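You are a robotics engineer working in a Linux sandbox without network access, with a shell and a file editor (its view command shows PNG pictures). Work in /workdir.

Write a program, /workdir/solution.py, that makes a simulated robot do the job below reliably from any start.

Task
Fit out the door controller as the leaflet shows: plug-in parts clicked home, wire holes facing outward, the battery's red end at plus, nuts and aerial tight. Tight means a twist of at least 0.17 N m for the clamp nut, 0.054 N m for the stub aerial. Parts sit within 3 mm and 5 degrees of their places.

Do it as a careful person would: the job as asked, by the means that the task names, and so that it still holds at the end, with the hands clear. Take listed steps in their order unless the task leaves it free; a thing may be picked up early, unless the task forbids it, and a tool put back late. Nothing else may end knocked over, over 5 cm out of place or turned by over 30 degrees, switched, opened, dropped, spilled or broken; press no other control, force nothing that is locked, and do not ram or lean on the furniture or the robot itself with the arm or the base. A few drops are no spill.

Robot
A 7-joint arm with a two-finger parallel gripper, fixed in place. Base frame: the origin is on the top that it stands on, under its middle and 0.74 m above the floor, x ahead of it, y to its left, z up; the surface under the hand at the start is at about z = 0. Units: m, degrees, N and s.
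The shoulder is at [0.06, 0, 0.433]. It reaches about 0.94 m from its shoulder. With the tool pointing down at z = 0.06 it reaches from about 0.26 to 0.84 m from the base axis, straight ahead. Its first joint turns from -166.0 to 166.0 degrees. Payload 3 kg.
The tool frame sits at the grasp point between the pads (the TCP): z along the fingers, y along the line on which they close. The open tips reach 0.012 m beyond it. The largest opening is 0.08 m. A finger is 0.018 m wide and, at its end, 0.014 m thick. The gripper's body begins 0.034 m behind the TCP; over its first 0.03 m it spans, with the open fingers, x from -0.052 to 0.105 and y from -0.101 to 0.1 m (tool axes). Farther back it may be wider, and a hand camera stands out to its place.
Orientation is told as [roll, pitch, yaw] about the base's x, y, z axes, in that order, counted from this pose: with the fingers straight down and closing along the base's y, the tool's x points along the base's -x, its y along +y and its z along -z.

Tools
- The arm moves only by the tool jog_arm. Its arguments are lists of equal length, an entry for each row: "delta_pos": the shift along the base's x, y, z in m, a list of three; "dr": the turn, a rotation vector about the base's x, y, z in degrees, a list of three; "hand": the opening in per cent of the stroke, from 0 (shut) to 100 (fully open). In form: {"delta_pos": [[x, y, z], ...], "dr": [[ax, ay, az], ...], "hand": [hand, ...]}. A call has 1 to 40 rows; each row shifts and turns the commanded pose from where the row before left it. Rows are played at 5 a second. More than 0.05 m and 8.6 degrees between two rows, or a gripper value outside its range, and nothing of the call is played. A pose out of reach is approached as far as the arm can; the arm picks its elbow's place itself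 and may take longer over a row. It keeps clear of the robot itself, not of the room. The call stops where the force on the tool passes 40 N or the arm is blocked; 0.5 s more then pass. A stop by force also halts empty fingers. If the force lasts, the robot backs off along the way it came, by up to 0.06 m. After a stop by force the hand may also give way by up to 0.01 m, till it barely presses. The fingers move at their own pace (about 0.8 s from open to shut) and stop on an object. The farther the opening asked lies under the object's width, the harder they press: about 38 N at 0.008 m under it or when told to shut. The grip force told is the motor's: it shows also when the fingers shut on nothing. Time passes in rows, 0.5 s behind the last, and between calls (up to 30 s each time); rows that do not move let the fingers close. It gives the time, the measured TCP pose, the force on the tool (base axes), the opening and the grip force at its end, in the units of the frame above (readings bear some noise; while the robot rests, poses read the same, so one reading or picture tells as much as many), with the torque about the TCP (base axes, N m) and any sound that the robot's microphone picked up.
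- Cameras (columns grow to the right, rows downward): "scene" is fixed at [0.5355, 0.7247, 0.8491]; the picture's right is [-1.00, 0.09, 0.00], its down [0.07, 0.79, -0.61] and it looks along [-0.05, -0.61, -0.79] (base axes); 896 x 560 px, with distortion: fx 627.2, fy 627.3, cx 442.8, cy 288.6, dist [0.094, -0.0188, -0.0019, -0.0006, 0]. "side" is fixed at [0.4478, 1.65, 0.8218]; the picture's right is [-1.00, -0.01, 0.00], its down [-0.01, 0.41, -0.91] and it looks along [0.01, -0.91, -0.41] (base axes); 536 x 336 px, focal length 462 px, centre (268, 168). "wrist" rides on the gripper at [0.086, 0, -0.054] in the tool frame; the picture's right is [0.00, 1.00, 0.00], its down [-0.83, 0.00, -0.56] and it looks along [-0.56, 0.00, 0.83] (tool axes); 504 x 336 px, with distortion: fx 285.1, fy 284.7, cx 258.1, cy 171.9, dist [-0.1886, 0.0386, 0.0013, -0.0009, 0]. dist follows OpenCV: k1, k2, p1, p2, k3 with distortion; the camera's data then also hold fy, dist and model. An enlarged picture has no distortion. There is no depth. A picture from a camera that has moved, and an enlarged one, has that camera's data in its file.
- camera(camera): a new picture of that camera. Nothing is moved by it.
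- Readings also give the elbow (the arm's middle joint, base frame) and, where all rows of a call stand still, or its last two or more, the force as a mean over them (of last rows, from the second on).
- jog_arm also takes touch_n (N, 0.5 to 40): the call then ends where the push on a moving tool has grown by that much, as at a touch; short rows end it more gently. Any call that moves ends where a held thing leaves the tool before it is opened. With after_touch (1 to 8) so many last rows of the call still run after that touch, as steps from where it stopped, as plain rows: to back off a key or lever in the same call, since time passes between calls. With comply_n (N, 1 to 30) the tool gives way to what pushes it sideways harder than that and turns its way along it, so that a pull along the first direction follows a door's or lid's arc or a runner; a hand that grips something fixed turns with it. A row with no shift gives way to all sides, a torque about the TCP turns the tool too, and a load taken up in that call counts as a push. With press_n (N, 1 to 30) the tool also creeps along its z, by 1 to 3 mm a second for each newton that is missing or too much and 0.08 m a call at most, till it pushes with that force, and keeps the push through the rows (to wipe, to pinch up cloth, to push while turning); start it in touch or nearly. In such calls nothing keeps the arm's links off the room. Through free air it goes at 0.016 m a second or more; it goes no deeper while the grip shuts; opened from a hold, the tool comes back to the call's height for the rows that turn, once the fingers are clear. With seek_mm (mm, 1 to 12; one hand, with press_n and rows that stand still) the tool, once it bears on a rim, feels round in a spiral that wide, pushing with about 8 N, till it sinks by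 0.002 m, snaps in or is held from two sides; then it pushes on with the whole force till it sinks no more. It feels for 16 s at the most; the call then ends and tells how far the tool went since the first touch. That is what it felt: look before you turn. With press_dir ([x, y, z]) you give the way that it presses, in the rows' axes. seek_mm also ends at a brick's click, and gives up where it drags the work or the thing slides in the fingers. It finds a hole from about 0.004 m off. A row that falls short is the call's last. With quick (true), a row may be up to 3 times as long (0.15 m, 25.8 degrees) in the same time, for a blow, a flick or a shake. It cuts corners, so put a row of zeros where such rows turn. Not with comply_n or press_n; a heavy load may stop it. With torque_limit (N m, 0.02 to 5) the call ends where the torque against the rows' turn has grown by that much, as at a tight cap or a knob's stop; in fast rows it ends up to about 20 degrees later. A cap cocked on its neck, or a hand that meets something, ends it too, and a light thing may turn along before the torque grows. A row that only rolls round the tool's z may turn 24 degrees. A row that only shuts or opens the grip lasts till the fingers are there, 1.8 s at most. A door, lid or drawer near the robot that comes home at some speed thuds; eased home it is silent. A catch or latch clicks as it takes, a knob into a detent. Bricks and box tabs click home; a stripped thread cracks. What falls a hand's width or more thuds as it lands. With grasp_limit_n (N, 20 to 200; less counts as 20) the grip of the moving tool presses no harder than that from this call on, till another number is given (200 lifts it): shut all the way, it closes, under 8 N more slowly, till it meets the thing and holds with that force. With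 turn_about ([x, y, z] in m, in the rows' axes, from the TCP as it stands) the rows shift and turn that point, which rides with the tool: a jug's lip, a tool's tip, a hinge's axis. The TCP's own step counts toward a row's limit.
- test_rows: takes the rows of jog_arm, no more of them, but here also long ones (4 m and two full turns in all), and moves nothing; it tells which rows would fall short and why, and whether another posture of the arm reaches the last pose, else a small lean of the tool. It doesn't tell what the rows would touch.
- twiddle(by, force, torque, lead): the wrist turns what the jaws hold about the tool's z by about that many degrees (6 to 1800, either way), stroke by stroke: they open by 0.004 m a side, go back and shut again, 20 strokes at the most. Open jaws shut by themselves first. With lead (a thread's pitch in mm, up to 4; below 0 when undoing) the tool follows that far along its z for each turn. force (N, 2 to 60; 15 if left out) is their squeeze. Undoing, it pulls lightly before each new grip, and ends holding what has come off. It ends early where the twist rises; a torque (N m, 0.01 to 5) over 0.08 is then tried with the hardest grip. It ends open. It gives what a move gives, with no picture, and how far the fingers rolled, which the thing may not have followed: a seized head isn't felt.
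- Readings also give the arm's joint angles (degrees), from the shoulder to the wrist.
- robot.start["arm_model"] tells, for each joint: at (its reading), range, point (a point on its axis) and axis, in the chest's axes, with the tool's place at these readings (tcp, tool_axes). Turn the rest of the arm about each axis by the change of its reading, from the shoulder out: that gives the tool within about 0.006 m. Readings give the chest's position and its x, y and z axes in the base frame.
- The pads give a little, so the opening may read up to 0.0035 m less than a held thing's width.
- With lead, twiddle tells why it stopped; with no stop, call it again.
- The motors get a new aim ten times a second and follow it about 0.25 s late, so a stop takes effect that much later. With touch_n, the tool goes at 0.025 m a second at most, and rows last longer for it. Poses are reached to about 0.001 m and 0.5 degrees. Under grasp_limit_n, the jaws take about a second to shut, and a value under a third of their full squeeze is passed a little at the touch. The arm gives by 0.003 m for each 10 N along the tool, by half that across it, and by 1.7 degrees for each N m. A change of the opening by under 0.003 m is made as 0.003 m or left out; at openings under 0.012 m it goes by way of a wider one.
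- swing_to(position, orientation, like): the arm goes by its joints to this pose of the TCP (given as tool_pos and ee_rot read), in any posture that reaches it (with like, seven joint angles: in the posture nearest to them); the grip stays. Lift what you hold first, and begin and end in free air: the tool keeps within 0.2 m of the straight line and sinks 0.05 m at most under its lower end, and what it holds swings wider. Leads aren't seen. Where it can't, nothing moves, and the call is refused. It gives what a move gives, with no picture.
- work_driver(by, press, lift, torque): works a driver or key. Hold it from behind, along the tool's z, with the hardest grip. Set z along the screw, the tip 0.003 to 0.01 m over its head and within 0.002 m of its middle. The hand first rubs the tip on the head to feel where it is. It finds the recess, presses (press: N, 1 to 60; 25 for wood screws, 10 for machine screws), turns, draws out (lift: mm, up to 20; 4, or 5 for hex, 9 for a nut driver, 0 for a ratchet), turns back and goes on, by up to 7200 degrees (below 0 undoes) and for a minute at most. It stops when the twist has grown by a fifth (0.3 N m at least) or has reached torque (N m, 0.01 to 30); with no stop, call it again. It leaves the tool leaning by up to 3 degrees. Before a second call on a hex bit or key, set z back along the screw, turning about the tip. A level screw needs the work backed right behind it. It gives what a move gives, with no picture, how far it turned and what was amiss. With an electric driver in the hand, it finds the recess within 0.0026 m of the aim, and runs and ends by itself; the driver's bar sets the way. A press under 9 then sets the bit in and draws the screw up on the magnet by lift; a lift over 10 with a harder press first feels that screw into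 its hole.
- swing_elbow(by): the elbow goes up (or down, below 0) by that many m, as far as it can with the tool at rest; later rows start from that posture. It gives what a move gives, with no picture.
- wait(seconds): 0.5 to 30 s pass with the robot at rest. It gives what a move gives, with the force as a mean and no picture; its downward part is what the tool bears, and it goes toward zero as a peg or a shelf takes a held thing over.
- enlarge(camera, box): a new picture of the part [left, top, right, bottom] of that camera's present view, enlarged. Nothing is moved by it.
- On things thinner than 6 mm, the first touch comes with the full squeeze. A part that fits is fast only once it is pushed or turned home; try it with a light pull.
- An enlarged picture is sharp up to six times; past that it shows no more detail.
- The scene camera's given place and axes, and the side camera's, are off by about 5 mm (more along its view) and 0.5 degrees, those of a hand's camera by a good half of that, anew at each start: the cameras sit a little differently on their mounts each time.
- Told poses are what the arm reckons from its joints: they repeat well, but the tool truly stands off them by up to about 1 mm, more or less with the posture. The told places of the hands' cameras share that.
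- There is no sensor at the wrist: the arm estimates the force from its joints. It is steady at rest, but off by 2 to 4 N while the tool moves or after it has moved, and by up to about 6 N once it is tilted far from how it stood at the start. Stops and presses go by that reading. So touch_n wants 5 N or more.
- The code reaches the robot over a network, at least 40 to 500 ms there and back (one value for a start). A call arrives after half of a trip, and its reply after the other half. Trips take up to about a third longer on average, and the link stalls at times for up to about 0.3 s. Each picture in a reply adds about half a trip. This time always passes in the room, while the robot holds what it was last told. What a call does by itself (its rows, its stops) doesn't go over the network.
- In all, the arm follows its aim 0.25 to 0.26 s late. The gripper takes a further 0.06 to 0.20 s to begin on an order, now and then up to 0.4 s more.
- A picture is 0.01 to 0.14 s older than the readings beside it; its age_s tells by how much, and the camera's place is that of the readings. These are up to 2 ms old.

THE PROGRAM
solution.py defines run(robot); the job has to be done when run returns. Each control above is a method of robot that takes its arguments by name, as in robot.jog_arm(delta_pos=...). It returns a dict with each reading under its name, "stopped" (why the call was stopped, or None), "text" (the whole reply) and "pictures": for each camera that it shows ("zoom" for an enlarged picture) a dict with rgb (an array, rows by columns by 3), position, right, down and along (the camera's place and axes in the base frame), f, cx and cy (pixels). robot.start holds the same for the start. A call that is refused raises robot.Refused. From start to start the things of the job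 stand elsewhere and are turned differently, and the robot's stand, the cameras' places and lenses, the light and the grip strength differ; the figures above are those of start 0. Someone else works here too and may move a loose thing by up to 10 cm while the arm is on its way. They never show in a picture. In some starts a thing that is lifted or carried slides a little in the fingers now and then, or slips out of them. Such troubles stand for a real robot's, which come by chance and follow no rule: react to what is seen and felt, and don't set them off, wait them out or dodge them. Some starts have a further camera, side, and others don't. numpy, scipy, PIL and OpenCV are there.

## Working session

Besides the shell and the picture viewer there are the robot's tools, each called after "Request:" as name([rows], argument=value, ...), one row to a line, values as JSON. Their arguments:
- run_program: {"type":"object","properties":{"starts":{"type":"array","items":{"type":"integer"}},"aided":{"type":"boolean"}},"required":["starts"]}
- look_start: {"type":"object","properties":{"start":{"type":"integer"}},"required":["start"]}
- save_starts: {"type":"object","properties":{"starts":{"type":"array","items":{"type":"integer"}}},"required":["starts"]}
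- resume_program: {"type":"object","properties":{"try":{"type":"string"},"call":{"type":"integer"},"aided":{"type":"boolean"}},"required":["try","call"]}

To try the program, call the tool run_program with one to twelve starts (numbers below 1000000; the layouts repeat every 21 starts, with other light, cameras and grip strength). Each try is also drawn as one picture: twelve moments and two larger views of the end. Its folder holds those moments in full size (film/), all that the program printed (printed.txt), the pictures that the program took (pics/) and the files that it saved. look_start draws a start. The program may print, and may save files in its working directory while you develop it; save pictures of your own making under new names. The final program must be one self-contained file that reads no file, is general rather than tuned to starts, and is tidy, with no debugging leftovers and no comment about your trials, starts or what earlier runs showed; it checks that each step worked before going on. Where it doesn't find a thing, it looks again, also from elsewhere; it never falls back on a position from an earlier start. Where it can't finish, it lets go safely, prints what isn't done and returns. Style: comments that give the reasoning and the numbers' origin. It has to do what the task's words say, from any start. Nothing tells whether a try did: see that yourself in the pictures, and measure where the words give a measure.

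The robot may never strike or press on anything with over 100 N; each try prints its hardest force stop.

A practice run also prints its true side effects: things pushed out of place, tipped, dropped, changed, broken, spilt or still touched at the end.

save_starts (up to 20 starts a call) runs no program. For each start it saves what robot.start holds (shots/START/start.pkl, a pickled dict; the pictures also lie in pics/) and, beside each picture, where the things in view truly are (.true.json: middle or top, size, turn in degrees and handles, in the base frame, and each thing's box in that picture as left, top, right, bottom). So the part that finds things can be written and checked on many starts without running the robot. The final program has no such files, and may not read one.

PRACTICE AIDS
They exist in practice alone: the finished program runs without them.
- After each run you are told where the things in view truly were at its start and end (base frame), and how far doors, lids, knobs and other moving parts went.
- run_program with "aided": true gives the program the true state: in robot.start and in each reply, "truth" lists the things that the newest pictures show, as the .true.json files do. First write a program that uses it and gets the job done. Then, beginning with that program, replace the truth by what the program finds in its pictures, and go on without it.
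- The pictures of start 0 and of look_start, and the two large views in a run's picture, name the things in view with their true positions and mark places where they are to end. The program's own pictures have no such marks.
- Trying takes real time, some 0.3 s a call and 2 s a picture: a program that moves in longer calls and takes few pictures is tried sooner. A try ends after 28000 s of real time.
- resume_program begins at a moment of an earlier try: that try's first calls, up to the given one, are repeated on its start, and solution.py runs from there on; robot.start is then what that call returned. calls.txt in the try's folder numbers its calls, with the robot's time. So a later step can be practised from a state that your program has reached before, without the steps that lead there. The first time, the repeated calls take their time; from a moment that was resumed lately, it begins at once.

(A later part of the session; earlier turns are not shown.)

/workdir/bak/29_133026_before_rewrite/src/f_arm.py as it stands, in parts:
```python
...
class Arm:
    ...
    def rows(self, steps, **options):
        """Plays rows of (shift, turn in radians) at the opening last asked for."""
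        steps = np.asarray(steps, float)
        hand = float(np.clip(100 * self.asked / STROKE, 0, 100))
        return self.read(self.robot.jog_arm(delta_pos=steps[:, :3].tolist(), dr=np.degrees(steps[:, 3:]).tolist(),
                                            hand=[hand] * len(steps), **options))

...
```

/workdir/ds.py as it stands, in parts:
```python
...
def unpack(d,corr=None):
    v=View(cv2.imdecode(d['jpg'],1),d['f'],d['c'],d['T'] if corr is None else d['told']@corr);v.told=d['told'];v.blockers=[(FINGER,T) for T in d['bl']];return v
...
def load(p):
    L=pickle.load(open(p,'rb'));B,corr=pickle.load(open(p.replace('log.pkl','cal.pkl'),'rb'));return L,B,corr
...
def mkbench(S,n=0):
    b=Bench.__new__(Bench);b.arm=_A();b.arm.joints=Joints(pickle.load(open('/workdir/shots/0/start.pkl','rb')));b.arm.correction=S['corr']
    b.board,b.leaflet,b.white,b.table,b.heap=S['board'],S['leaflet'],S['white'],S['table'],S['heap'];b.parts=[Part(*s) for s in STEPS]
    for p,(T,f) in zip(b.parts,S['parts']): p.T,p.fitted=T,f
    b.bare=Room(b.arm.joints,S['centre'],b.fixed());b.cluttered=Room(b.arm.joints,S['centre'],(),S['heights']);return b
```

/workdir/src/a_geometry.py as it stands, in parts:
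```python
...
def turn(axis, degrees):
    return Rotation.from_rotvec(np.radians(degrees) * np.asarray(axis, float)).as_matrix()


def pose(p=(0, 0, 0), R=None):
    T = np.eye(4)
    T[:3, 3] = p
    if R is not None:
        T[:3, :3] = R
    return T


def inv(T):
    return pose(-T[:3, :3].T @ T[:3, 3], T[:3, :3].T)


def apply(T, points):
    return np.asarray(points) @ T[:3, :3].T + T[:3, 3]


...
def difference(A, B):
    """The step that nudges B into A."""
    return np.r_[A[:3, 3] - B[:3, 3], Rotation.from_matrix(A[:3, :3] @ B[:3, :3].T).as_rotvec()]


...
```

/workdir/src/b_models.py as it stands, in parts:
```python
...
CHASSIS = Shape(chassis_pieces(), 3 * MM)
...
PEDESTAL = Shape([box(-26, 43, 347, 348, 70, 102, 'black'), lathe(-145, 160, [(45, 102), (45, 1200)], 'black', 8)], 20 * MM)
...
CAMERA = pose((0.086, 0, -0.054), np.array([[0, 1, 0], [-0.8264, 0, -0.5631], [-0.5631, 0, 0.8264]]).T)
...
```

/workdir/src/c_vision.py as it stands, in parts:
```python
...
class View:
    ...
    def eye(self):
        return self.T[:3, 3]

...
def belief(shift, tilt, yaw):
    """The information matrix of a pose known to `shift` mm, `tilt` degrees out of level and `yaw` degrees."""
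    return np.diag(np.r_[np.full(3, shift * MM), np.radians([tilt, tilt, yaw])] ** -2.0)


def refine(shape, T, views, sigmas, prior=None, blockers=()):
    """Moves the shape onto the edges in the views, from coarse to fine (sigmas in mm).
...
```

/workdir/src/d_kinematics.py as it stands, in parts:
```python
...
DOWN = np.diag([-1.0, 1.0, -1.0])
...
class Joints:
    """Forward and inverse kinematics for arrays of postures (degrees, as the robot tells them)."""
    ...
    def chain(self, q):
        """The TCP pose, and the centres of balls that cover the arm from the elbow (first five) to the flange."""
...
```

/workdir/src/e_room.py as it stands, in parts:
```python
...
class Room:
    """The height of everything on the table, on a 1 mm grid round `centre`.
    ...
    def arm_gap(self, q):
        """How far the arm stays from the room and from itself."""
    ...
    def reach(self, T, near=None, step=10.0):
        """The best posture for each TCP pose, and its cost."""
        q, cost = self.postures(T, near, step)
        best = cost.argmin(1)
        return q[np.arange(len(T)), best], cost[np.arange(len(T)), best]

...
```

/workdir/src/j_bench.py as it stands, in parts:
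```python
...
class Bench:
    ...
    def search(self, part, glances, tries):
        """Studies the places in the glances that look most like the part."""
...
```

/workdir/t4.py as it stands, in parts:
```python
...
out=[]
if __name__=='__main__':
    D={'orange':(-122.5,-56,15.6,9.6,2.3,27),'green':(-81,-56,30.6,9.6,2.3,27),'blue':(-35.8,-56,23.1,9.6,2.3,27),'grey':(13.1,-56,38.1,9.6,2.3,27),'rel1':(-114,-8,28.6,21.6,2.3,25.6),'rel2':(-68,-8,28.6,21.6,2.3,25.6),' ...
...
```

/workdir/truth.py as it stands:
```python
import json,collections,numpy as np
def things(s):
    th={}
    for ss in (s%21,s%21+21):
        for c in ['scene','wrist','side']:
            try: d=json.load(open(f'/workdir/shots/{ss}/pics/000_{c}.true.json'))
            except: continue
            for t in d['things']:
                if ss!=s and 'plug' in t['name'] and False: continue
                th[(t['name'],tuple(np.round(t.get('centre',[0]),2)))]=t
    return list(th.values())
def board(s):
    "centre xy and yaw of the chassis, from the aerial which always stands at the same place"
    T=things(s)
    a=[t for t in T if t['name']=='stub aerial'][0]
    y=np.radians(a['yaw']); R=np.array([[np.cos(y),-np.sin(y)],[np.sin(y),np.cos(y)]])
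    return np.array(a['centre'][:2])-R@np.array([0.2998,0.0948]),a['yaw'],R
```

View /workdir/v/m1.png

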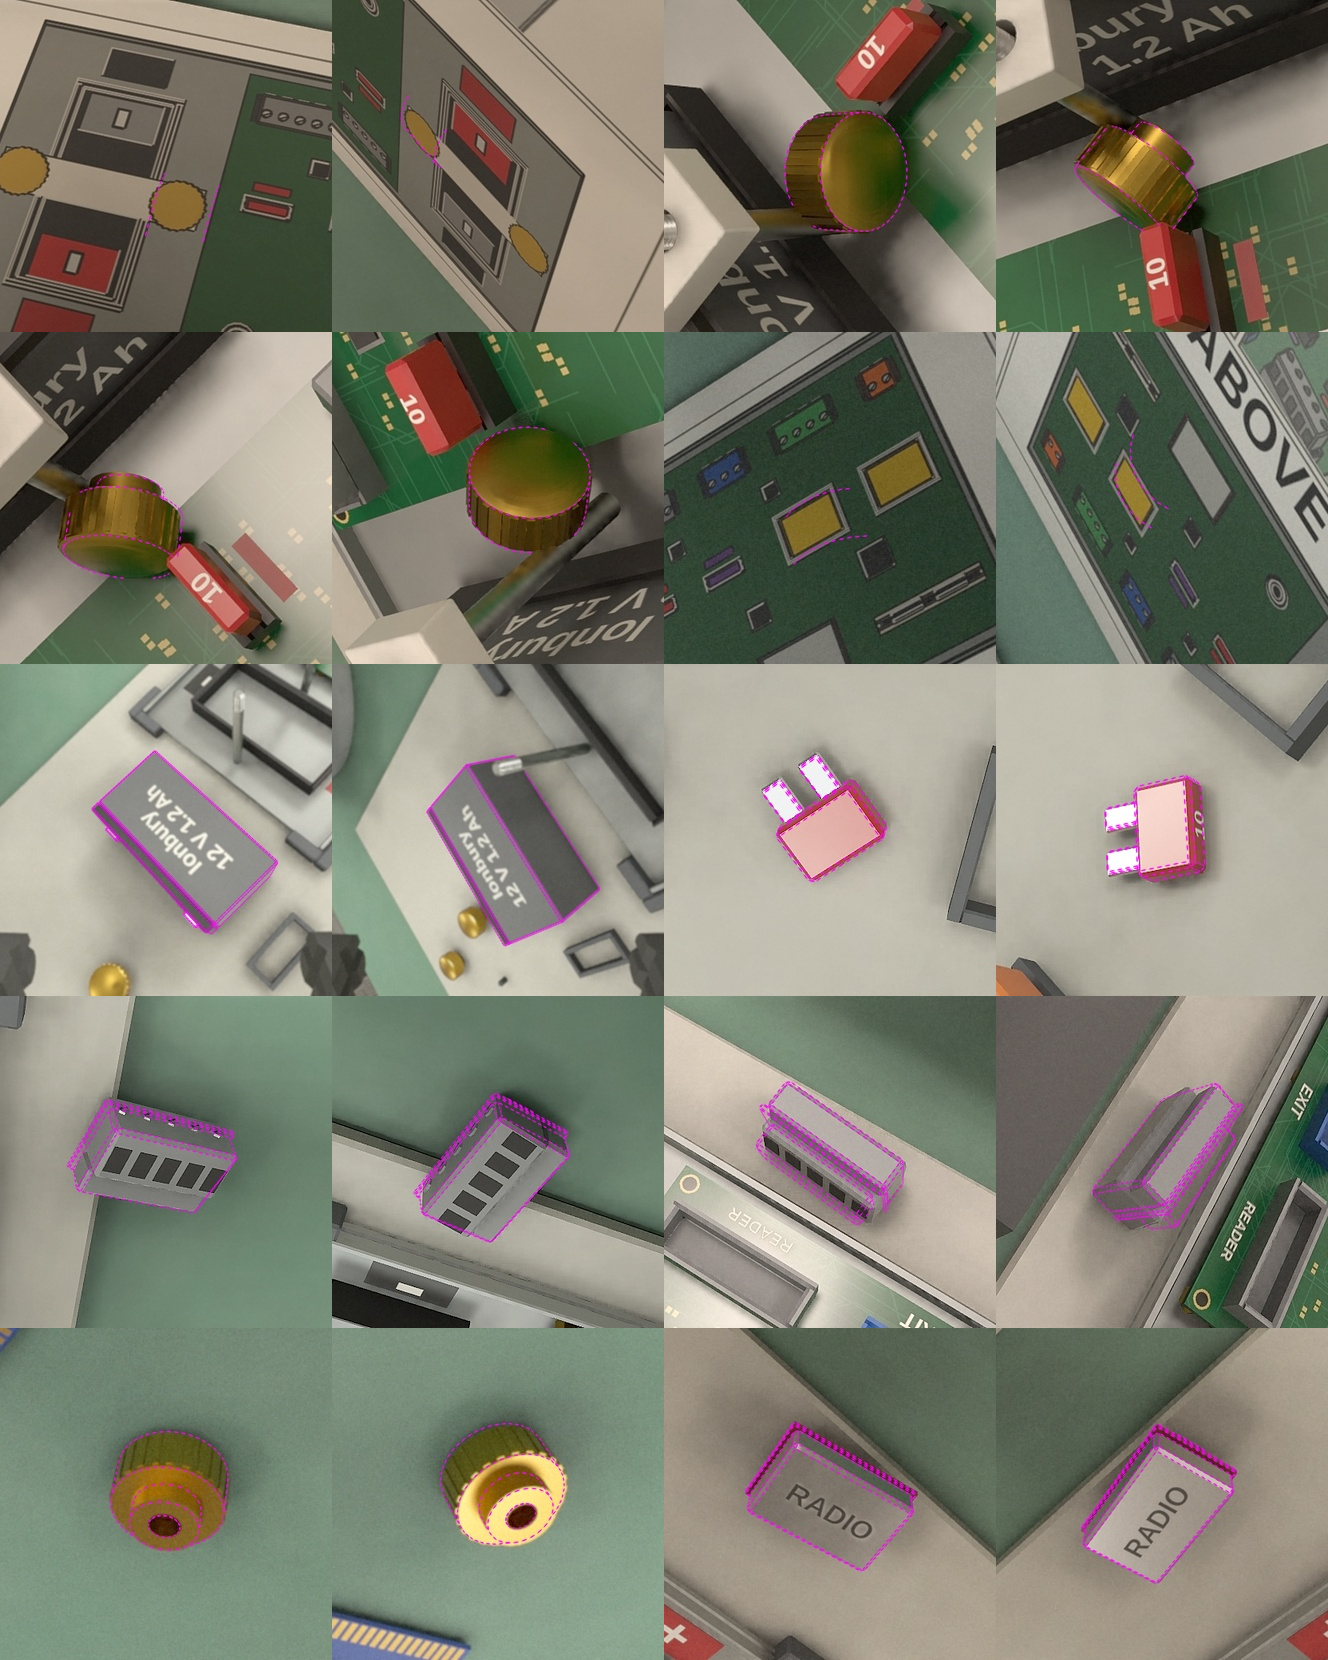

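```bash
cd /workdir; sed -n 20,22p runs/016_start28/texts.txt | cut -c1-900; cat > t42.py <<'E'
from ds import *
import re,sys
np.set_printoptions(precision=2,suppress=True,linewidth=200)
out={}
for d in sorted(glob.glob('runs/016_start*')):
    n=int(d.split('start')[1]);Q=[];TP=[]
    for l in open(d+'/texts.txt'):
        m=re.search(r'tool_pos: (\[.*?\]).*?ee_rot: (\[.*?\]).*?joint angles: (\[.*?\])',l)
        if m:
            p,e,q=map(eval,m.groups());Q.append(q);TP.append(pose(p,Rotation.from_euler('xyz',e,degrees=True).as_matrix()@DOWN))
    Q=np.array(Q);TP=np.array(TP)
    C=pickle.load(open(d+'/cal.pkl','rb'));T,corr=C['r'];rows=[]
    def add(views,tag,T0,bl=()):
        told=views[0].told;tool=told@inv(CAMERA);k=np.abs(TP-tool).max((1,2)).argmin()
        seen,info=refine(CHASSIS,T0,views,(2,1.4,1,1,.7,.7,.5,.5,.4,.3,.3,.25) if tag==0 else (.5,.4,.3,.3,.25),(T0,belief(15,1.0,5.0) if tag==0 else belief(2,.5,.5)))
        rows.append((tag,told,Q[k],seen,info))
    for s in C['stations']: add([unpack(v,corr) for v in s],0,T)
    for f in sorted(glob.glob(d+'/d*_as_seen.pkl')):
        D=pickle.load(open(f,'rb'))
        if len(D['views'])!=2: continue
        tool=D['views'][0]['told']@inv(CAMERA);p=apply(tool,[0,0,.025])
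        if np.linalg.norm(apply(inv(D['T']),p)[:2])>.15: continue
        add([unpack(v,corr) for v in D['views']],1,D['R'])
    out[n]=(T,corr,rows);print(n,len(rows),flush=True)
pickle.dump(out,open('tmp/calrows.pkl','wb'))
E
OMP_NUM_THREADS=1 python3 t42.py
```

```text
64 swing_to {} [0.]  time_s: 57.2 | tool_pos: [0.288, -0.2142, 0.1564] | ee_rot: [-27.6, 12.6, -165.9] | ft_force: [2.2, 2.7, -0.6] | ft_torque: [-0.19, 0.02, 0.29] | opening: 0.0801 | finger_force: 0.0 | joint angles: [-51.3, 10.2, 0.8, 155.4, 34.5, 41.0, 80.7] | elbow: [0.1471, -0.1059, 0.7291] | chest position: [0.0, -0.0, 0.4329] | chest axes: [[1.0, -0.0001, 0.0], [0.0001, 1.0, 0.0], [0.0, 0.0, 1.0]]
68 swing_to {} [0.]  time_s: 60.1 | tool_pos: [0.2875, -0.0899, 0.1548] | ee_rot: [-29.2, 14.1, -42.2] | ft_force: [0.4, -1.1, -1.1] | ft_torque: [0.01, -0.01, 0.04] | opening: 0.0801 | finger_force: 0.0 | joint angles: [10.6, 6.0, -22.9, 164.5, -26.3, 39.5, 50.5] | elbow: [0.1729, -0.0118, 0.7391] | chest position: [0.0, -0.0, 0.4329] | chest axes: [[1.0, 0.0, 0.0], [0.0, 1.0, 0.0], [0.0, 0.0, 1.0]]
72 swing_to {} [0.]  time_s: 63.7 | tool_pos: [0.226, -0.1913, 0.1657] | ee_rot: [-2.6, 1.5, 63.7] | ft_force: [1.4, 1.0, -1.0] | ft_torque: [-0.19, 0.03, 0.01] | opening: 0.0801 | finger_force: 0.1 | joint angles: [-11.9, 14.2, -51.2, 158.9, -128.1, -14.4, 3.6] | elbow: [0.1719, -0.089, 0.727] | chest position: [0.0, -0.0, 0.4329] | chest axes: [[1.0, 0.0, 0.0], [0.0, 1.0, 0.0], [0.0, 0.0, 1.0]]
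21 18
24 22
25 23
27 22
28 24
30 24
31 21
35 22
41 22
```

```bash
cd /workdir; cat > t43.py <<'E'
from ds import *
np.set_printoptions(precision=2,suppress=True,linewidth=220)
U6=np.array([1e3,1e3,1e3,57.3,57.3,57.3])
J=Joints(pickle.load(open('shots/0/start.pkl','rb')))
D=pickle.load(open('tmp/calrows.pkl','rb'))
def jac(q,p):
    T=J.chain(q)[0];cols=[]
    for k in range(7):
        M=J.chain(q+np.eye(7)[k]*.01)[0]@inv(T);cols.append(np.r_[apply(M,p)-p,Rotation.from_matrix(M[:3,:3]).as_rotvec()]/np.radians(.01))
    return np.array(cols).T
def build(T,rows):
    out=[]
    for tag,told,q,seen,info in rows:
        G=np.hstack([-np.kron(np.eye(2),told[:3,:3]),np.eye(6),-jac(q,T[:3,3])]);G[:3,3:6]=np.cross(T[:3,3]-told[:3,3],told[:3,:3].T).T
        tool=told@inv(CAMERA);p=apply(tool,[0,0,.025]) if tag else T[:3,3]
        E=np.eye(6);E[:3,3:]=np.cross(np.eye(3),p-T[:3,3]).T
        out.append((tag,G,info,difference(seen,T),E))
    return out
def solve(rows,corr,sq,wob,use):
    known=np.r_[np.full(3,1/.004),np.full(3,1/.006),0,0,0,1/.001,1/.001,0,np.full(7,1/np.radians(sq))]**2;A=np.diag(known);b=-known*np.r_[difference(corr,pose()),np.zeros(13)]
    for tag,G,info,d,E in rows:
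        if tag in use:
            wobble=np.linalg.inv(E)@np.diag(np.repeat(wob,3)**2)@np.linalg.inv(E).T
            W=np.linalg.solve(np.eye(6)+info@wobble,info);A=A+G.T@W@G;b=b+G.T@W@d
    return np.linalg.solve(A,b),np.sqrt(np.diag(np.linalg.inv(A)))
if __name__=='__main__':
  for n,(T,corr,rows) in D.items():
    R=build(T,rows);print(n)
    for name,sq,wob,use in (('old st',1e-4,(4e-4,1e-3),(0,)),('old all',1e-4,(4e-4,1e-3),(0,1)),('jnt st',.08,(1.5e-4,1.5e-3),(0,)),('jnt all',.08,(1.5e-4,1.5e-3),(0,1))):
        x,sd=solve(R,corr,sq,wob,use);r=[np.array([E@(d-G@x)*U6 for tag,G,info,d,E in R if tag==t]) for t in (0,1)]
        print('  ',name.ljust(8),'st',np.sqrt((r[0]**2).mean(0))[:3],'line',np.sqrt((r[1]**2).mean(0))[:3],'cam',x[:6]*U6,'q',np.degrees(x[12:]))
E
OMP_NUM_THREADS=1 python3 t43.py
```

```text
21
   old st   st [0.11 0.1  0.28] line [0.56 0.22 0.47] cam [ 0.04  0.21  0.03  0.06 -0.    0.05] q [-0.  0.  0.  0.  0.  0.  0.]
   old all  st [0.18 0.18 0.29] line [0.29 0.32 0.37] cam [-0.27  0.46 -0.45  0.08  0.03  0.1 ] q [-0. -0.  0. -0.  0.  0.  0.]
   jnt st   st [0.1  0.09 0.27] line [0.46 0.37 0.42] cam [ 0.12  0.35 -0.04  0.07 -0.01  0.09] q [-0.    0.01  0.06  0.01  0.    0.01  0.01]
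   jnt all  st [0.21 0.11 0.28] line [0.24 0.21 0.29] cam [-0.23  0.53 -0.38  0.07  0.05  0.09] q [-0.    0.02  0.04 -0.04  0.03  0.05  0.  ]
24
   old st   st [0.19 0.2  0.26] line [0.62 0.61 0.62] cam [ 0.13  0.34 -0.05  0.08 -0.02  0.05] q [-0. -0.  0. -0. -0.  0.  0.]
   old all  st [0.38 0.23 0.36] line [0.45 0.37 0.49] cam [-0.63 -0.11 -0.25  0.03  0.15 -0.12] q [-0. -0.  0. -0. -0.  0. -0.]
   jnt st   st [0.15 0.16 0.26] line [0.58 0.59 0.64] cam [ 0.12 -0.04  0.44  0.06 -0.03  0.03] q [ 0.   -0.02  0.06 -0.03 -0.06 -0.03  0.01]
   jnt all  st [0.27 0.17 0.37] line [0.38 0.39 0.51] cam [-0.61 -0.29  0.02  0.01  0.14 -0.06] q [-0.   -0.    0.05 -0.03 -0.07 -0.03  0.  ]
25
   old st   st [0.16 0.19 0.2 ] line [0.45 0.48 0.54] cam [-0.02  0.05 -0.05  0.    0.    0.  ] q [-0.  0. -0.  0. -0.  0. -0.]
   old all  st [0.22 0.36 0.25] line [0.37 0.42 0.48] cam [ 0.01  0.28 -0.05  0.1   0.04  0.09] q [-0. -0. -0. -0.  0.  0. -0.]
   jnt st   st [0.16 0.18 0.19] line [0.52 0.62 0.61] cam [-0.04  0.12 -0.31  0.    0.01  0.01] q [-0.    0.03 -0.06  0.04 -0.03  0.02 -0.01]
   jnt all  st [0.21 0.31 0.27] line [0.35 0.32 0.5 ] cam [0.   0.21 0.19 0.08 0.01 0.07] q [-0.   -0.01 -0.02 -0.05  0.    0.   -0.01]
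27
   old st   st [0.08 0.11 0.2 ] line [0.28 0.36 0.46] cam [ 0.02 -0.01  0.02  0.   -0.   -0.  ] q [ 0. -0. -0.  0. -0.  0.  0.]
   old all  st [0.14 0.16 0.24] line [0.24 0.21 0.43] cam [-0.55 -0.4   0.16 -0.05  0.16 -0.04] q [ 0.  0. -0.  0.  0. -0.  0.]
   jnt st   st [0.05 0.07 0.2 ] line [0.23 0.27 0.47] cam [-0.11 -0.08 -0.03 -0.01  0.02 -0.04] q [ 0.    0.01  0.01  0.   -0.05 -0.    0.01]
   jnt all  st [0.11 0.16 0.25] line [0.23 0.22 0.42] cam [-0.44 -0.38  0.2  -0.04  0.11 -0.01] q [ 0.   -0.01 -0.01 -0.   -0.02 -0.01  0.  ]
28
   old st   st [0.31 0.25 0.34] line [1.22 1.58 0.88] cam [-0.01  0.04  0.01  0.01  0.    0.01] q [ 0.  0.  0.  0. -0. -0.  0.]
   old all  st [0.4  0.48 0.47] line [1.02 0.76 0.76] cam [-1.39  0.12 -0.65 -0.09  0.15 -0.34] q [ 0.  0.  0.  0.  0. -0. -0.]
   jnt st   st [0.08 0.1  0.26] line [0.65 1.06 0.65] cam [-0.39  0.14 -0.51  0.06 -0.05 -0.02] q [ 0.    0.11 -0.07  0.03  0.   -0.15  0.  ]
   jnt all  st [0.21 0.41 0.29] line [0.66 0.45 0.59] cam [-1.09 -0.32 -0.37 -0.05  0.07 -0.21] q [ 0.    0.1  -0.12  0.03  0.03 -0.15 -0.01]
30
   old st   st [0.15 0.2  0.19] line [0.54 0.62 0.34] cam [ 0.06  0.03  0.02  0.01 -0.01  0.01] q [-0. -0. -0.  0.  0. -0.  0.]
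   old all  st [0.18 0.22 0.27] line [0.45 0.36 0.32] cam [-0.55  0.3  -0.41  0.    0.08 -0.1 ] q [-0.  0.  0.  0.  0. -0. -0.]
   jnt st   st [0.05 0.1  0.17] line [0.57 0.64 0.33] cam [ 0.33 -0.08  0.3   0.04 -0.07  0.1 ] q [ 0.    0.01  0.04  0.01  0.04 -0.04  0.01]
   jnt all  st [0.18 0.14 0.24] line [0.27 0.19 0.29] cam [-0.38 -0.14  0.1   0.02  0.09 -0.08] q [-0.    0.04  0.09  0.01 -0.   -0.07  0.  ]
31
   old st   st [0.22 0.14 0.27] line [0.42 0.31 0.77] cam [-0.13 -0.18 -0.03 -0.03  0.03 -0.08] q [-0. -0.  0. -0. -0. -0.  0.]
   old all  st [0.25 0.21 0.37] line [0.29 0.29 0.53] cam [-0.3   0.31 -0.22  0.04  0.07 -0.07] q [ 0. -0.  0. -0. -0. -0.  0.]
   jnt st   st [0.13 0.13 0.24] line [0.4  0.37 0.78] cam [-0.02 -0.44  0.39 -0.03  0.02 -0.11] q [-0.   -0.07  0.14  0.01 -0.05 -0.02  0.  ]
   jnt all  st [0.22 0.16 0.3 ] line [0.22 0.25 0.5 ] cam [-0.16  0.07  0.11  0.06  0.06 -0.07] q [-0.   -0.1   0.05  0.05 -0.03 -0.06  0.01]
35
   old st   st [0.27 0.23 0.22] line [0.37 0.71 0.6 ] cam [ 0.14  0.03  0.02  0.   -0.03  0.03] q [ 0.  0. -0.  0. -0.  0.  0.]
   old all  st [0.42 0.37 0.27] line [0.32 0.61 0.55] cam [-0.    0.31 -0.38  0.1   0.02  0.01] q [-0. -0. -0. -0. -0.  0.  0.]
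   jnt st   st [0.09 0.12 0.26] line [0.31 0.45 0.64] cam [-0.05  0.22 -0.25 -0.01 -0.01 -0.02] q [ 0.    0.03 -0.06 -0.06 -0.08  0.06  0.02]
   jnt all  st [0.22 0.21 0.32] line [0.3  0.39 0.53] cam [-0.33  0.05  0.    0.05  0.06 -0.08] q [-0.   -0.01 -0.08 -0.06 -0.07  0.02  0.02]
41
   old st   st [0.15 0.13 0.25] line [0.39 0.35 0.57] cam [-0.01  0.02 -0.02  0.    0.    0.  ] q [ 0.  0.  0.  0. -0.  0.  0.]
   old all  st [0.21 0.3  0.26] line [0.36 0.25 0.52] cam [ 0.01  0.11 -0.25  0.04  0.03  0.02] q [-0.  0.  0. -0. -0.  0.  0.]
   jnt st   st [0.07 0.09 0.25] line [0.45 0.45 0.63] cam [-0.02  0.16 -0.29  0.02  0.02  0.01] q [-0.    0.08  0.    0.01  0.02  0.02  0.  ]
   jnt all  st [0.2  0.25 0.28] line [0.37 0.23 0.47] cam [ 0.19  0.09 -0.26  0.02 -0.01  0.03] q [-0.    0.06  0.03 -0.06  0.01  0.    0.  ]
```

```bash
cd /workdir; cat > t44.py <<'E'
from t43 import *
room=Room(J,(.35,0),[(PEDESTAL,pose())],lid=.09)
def sd(rows,wob):
    known=np.r_[np.full(3,1/.004),np.full(3,1/.006),0,0,0,1/.001,1/.001,0,np.full(7,1/np.radians(.08))]**2;A=np.diag(known)
    for tag,G,info,d,E in rows:
        W=np.linalg.solve(np.eye(6)+info@np.diag(np.repeat(wob,3)**2),info);A=A+G.T@W@G
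    p=apply(inv(CAMERA),[0,0,.015]);H=np.zeros((3,19));H[:,:3]=np.eye(3);H[:,3:6]=np.cross(np.eye(3),p).T;H=CAMERA[:3,:3]@H
    return np.sqrt(np.diag(H@np.linalg.inv(A)@H.T))*1e3
for n,(T,corr,rows) in D.items():
    st=[r for r in rows if r[0]==0];info=np.mean([r[4] for r in st],0)
    H=pose(apply(T,[-.02,0,.15]),DOWN);q=room.reach(np.array([H@pose(R=turn(Z,a)) for a in range(0,360,30)]));q=q[0][np.nanargmin(q[1])]
    pir=[]
    for q7 in (-165,-45,75):
        u=np.r_[q[:6],q7];pir.append((0,J.chain(u)[0]@CAMERA,u,T,info))
    w=(1.5e-4,1.5e-3)
    print(n,'7',sd(build(T,st),w),'7+3',sd(build(T,st+pir),w),'6+3',sd(build(T,st[:6]+pir),w),'5+3',sd(build(T,st[:5]+pir),w),q.round(),room.arm_gap(np.array([p[2] for p in pir])))
print(J.low,J.high)
E
OMP_NUM_THREADS=1 python3 t44.py
```

```text
21 7 [0.18 0.21 0.34] 7+3 [0.1  0.1  0.28] 6+3 [0.1  0.1  0.32] 5+3 [0.1  0.11 0.35] [  13.   15.   -4.  153.    5.   11. -115.] [0.06 0.02 0.05]
24 7 [0.16 0.17 0.47] 7+3 [0.1  0.1  0.43] 6+3 [0.1  0.1  0.46] 5+3 [0.11 0.1  0.47] [ -2.  19.  40. 155. 130. -16. -95.] [0.06 0.02 0.05]
25 7 [0.12 0.12 0.25] 7+3 [0.09 0.09 0.21] 6+3 [0.09 0.09 0.25] 5+3 [0.11 0.11 0.34] [  13.   15.   -4.  153.    5.   12. -115.] [0.06 0.02 0.05]
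27 7 [0.14 0.17 0.53] 7+3 [0.09 0.1  0.48] 6+3 [0.1 0.1 0.5] 5+3 [0.11 0.11 0.51] [ -0.  16.  29. 157. 142. -12.  35.] [0.06 0.02 0.05]
28 7 [0.2  0.2  0.56] 7+3 [0.1  0.1  0.46] 6+3 [0.1 0.1 0.5] 5+3 [0.11 0.11 0.54] [ -15.   17.  -36.  156. -134.  -14. -125.] [0.06 0.02 0.05]
30 7 [0.14 0.12 0.48] 7+3 [0.09 0.09 0.42] 6+3 [0.1  0.09 0.43] 5+3 [0.11 0.1  0.44] [   9.   15.  -28.  158. -143.  -11. -115.] [0.06 0.02 0.05]
31 7 [0.18 0.14 0.48] 7+3 [0.1  0.1  0.38] 6+3 [0.1 0.1 0.4] 5+3 [0.11 0.1  0.41] [   9.   15.  -28.  158. -143.  -11. -145.] [0.06 0.02 0.05]
35 7 [0.11 0.12 0.26] 7+3 [0.09 0.09 0.23] 6+3 [0.09 0.09 0.26] 5+3 [0.1  0.1  0.29] [   9.   19.    3.  146.   -3.   15. -135.] [0.06 0.02 0.05]
41 7 [0.11 0.13 0.23] 7+3 [0.08 0.09 0.21] 6+3 [0.09 0.1  0.21] 5+3 [0.1  0.1  0.22] [-43.  20.   4. 144.  -5.  16. -95.] [0.06 0.02 0.05]
[-164.  -99. -164.    6. -164.  -33. -209.] [164.  99. 164. 174. 164. 179. 119.]
```

```bash
cd /workdir; cat > t45.py <<'E'
from t43 import *
p=apply(inv(CAMERA),[0,0,.015]);H=np.zeros((3,19));H[:,:3]=np.eye(3);H[:,3:6]=np.cross(np.eye(3),p).T;H=CAMERA[:3,:3]@H
def solve2(rows,corr,sq,wob):
    known=np.r_[np.full(3,1/.004),np.full(3,1/.006),0,0,0,1/.001,1/.001,0,np.full(7,1/np.radians(sq))]**2
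    terms=[(G,np.linalg.solve(np.eye(6)+info@np.diag(np.repeat(wob,3)**2),info),d) for tag,G,info,d,E in rows];trust=np.ones(len(terms))
    for _ in range(6):
        A=np.diag(known)+sum(w*G.T@W@G for w,(G,W,_) in zip(trust,terms));b=sum(w*G.T@W@d for w,(G,W,d) in zip(trust,terms))
        x=np.linalg.solve(A,b-known*np.r_[difference(corr,pose()),np.zeros(13)]);trust=np.array([1/(1+(d-G@x)@W@(d-G@x)/20) for G,W,d in terms])
    return x
for sq,wob in ((1e-4,(4e-4,1e-3)),(.08,(1.5e-4,1e-3)),(.08,(1.5e-4,2e-3)),(.08,(3e-4,2e-3)),(.08,(1.5e-4,4e-3)),(.15,(1.5e-4,2e-3))):
  res=[];print(sq,wob)
  for n,(T,corr,rows) in D.items():
    R=build(T,rows);k0=sum(r[0]==0 for r in R);xs=[solve2(R[:k],corr,sq,wob) for k in range(k0,len(R)+1)]
    r=np.array([E@(d-G@x)*U6 for x,(tag,G,info,d,E) in zip(xs,R[k0:])])[:,:3];res.append(r)
    if wob==(1.5e-4,2e-3) and sq==.08: print('  ',n,'tcp shift',*[H@xs[k]*1e3 for k in (0,2,5,-1)],'pred',np.sqrt((r**2).mean(0)))
  print('   first',np.sqrt((np.array([r[0] for r in res])**2).mean(0)),'all',np.sqrt((np.vstack(res)**2).mean(0)),'late',np.sqrt((np.vstack([r[6:] for r in res])**2).mean(0)))
E
OMP_NUM_THREADS=1 python3 t45.py
```

```text
0.0001 (0.0004, 0.001)
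   first [0.47 0.8  0.47] all [0.54 0.53 0.61] late [0.59 0.5  0.69]
0.08 (0.00015, 0.001)
   first [0.43 0.62 0.31] all [0.44 0.43 0.59] late [0.46 0.43 0.7 ]
0.08 (0.00015, 0.002)
   21 tcp shift [-0.05  0.01 -0.11] [-0.18  0.1  -0.26] [-0.04 -0.23 -0.42] [-0.1  -0.19 -0.36] pred [0.41 0.32 0.37]
   24 tcp shift [0.02 0.01 0.34] [ 0.13 -0.24 -0.3 ] [ 0.14 -0.21 -0.47] [ 0.18 -0.28  0.4 ] pred [0.42 0.45 0.69]
   25 tcp shift [ 0.08 -0.03 -0.28] [-0.03 -0.08 -0.06] [-0.1  -0.08 -0.11] [-0.13 -0.07  0.26] pred [0.41 0.41 0.6 ]
   27 tcp shift [ 0.08 -0.06 -0.  ] [ 0.05 -0.03 -0.09] [ 0.07 -0.13  0.01] [ 0.1  -0.16  0.47] pred [0.25 0.29 0.49]
   28 tcp shift [ 0.32 -0.45 -0.34] [ 0.62 -0.68  0.74] [ 0.57 -0.73  0.44] [ 0.5  -0.94 -0.44] pred [0.79 0.71 0.71]
   30 tcp shift [-0.02  0.12  0.26] [ 0.11  0.   -0.  ] [ 0.1  -0.15  0.12] [ 0.03 -0.13  0.38] pred [0.41 0.27 0.37]
   31 tcp shift [0.12 0.07 0.36] [ 0.1  -0.08 -0.11] [0.08 0.06 0.1 ] [-0.06  0.04  0.29] pred [0.3  0.36 0.67]
   35 tcp shift [-0.06 -0.12 -0.29] [-0.16 -0.16 -0.31] [-0.11 -0.17 -0.23] [-0.01 -0.21  0.21] pred [0.3  0.42 0.65]
   41 tcp shift [ 0.07 -0.01 -0.29] [ 0.08  0.05 -0.74] [ 0.18  0.14 -0.5 ] [ 0.06  0.13 -0.34] pred [0.46 0.38 0.65]
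   first [0.46 0.64 0.34] all [0.45 0.43 0.6 ] late [0.47 0.43 0.71]
0.08 (0.0003, 0.002)
   first [0.45 0.73 0.4 ] all [0.45 0.43 0.6 ] late [0.47 0.42 0.71]
0.08 (0.00015, 0.004)
   first [0.5  0.66 0.39] all [0.45 0.44 0.61] late [0.47 0.44 0.74]
0.15 (0.00015, 0.002)
   first [0.46 0.6  0.3 ] all [0.45 0.43 0.6 ] late [0.47 0.43 0.71]
```

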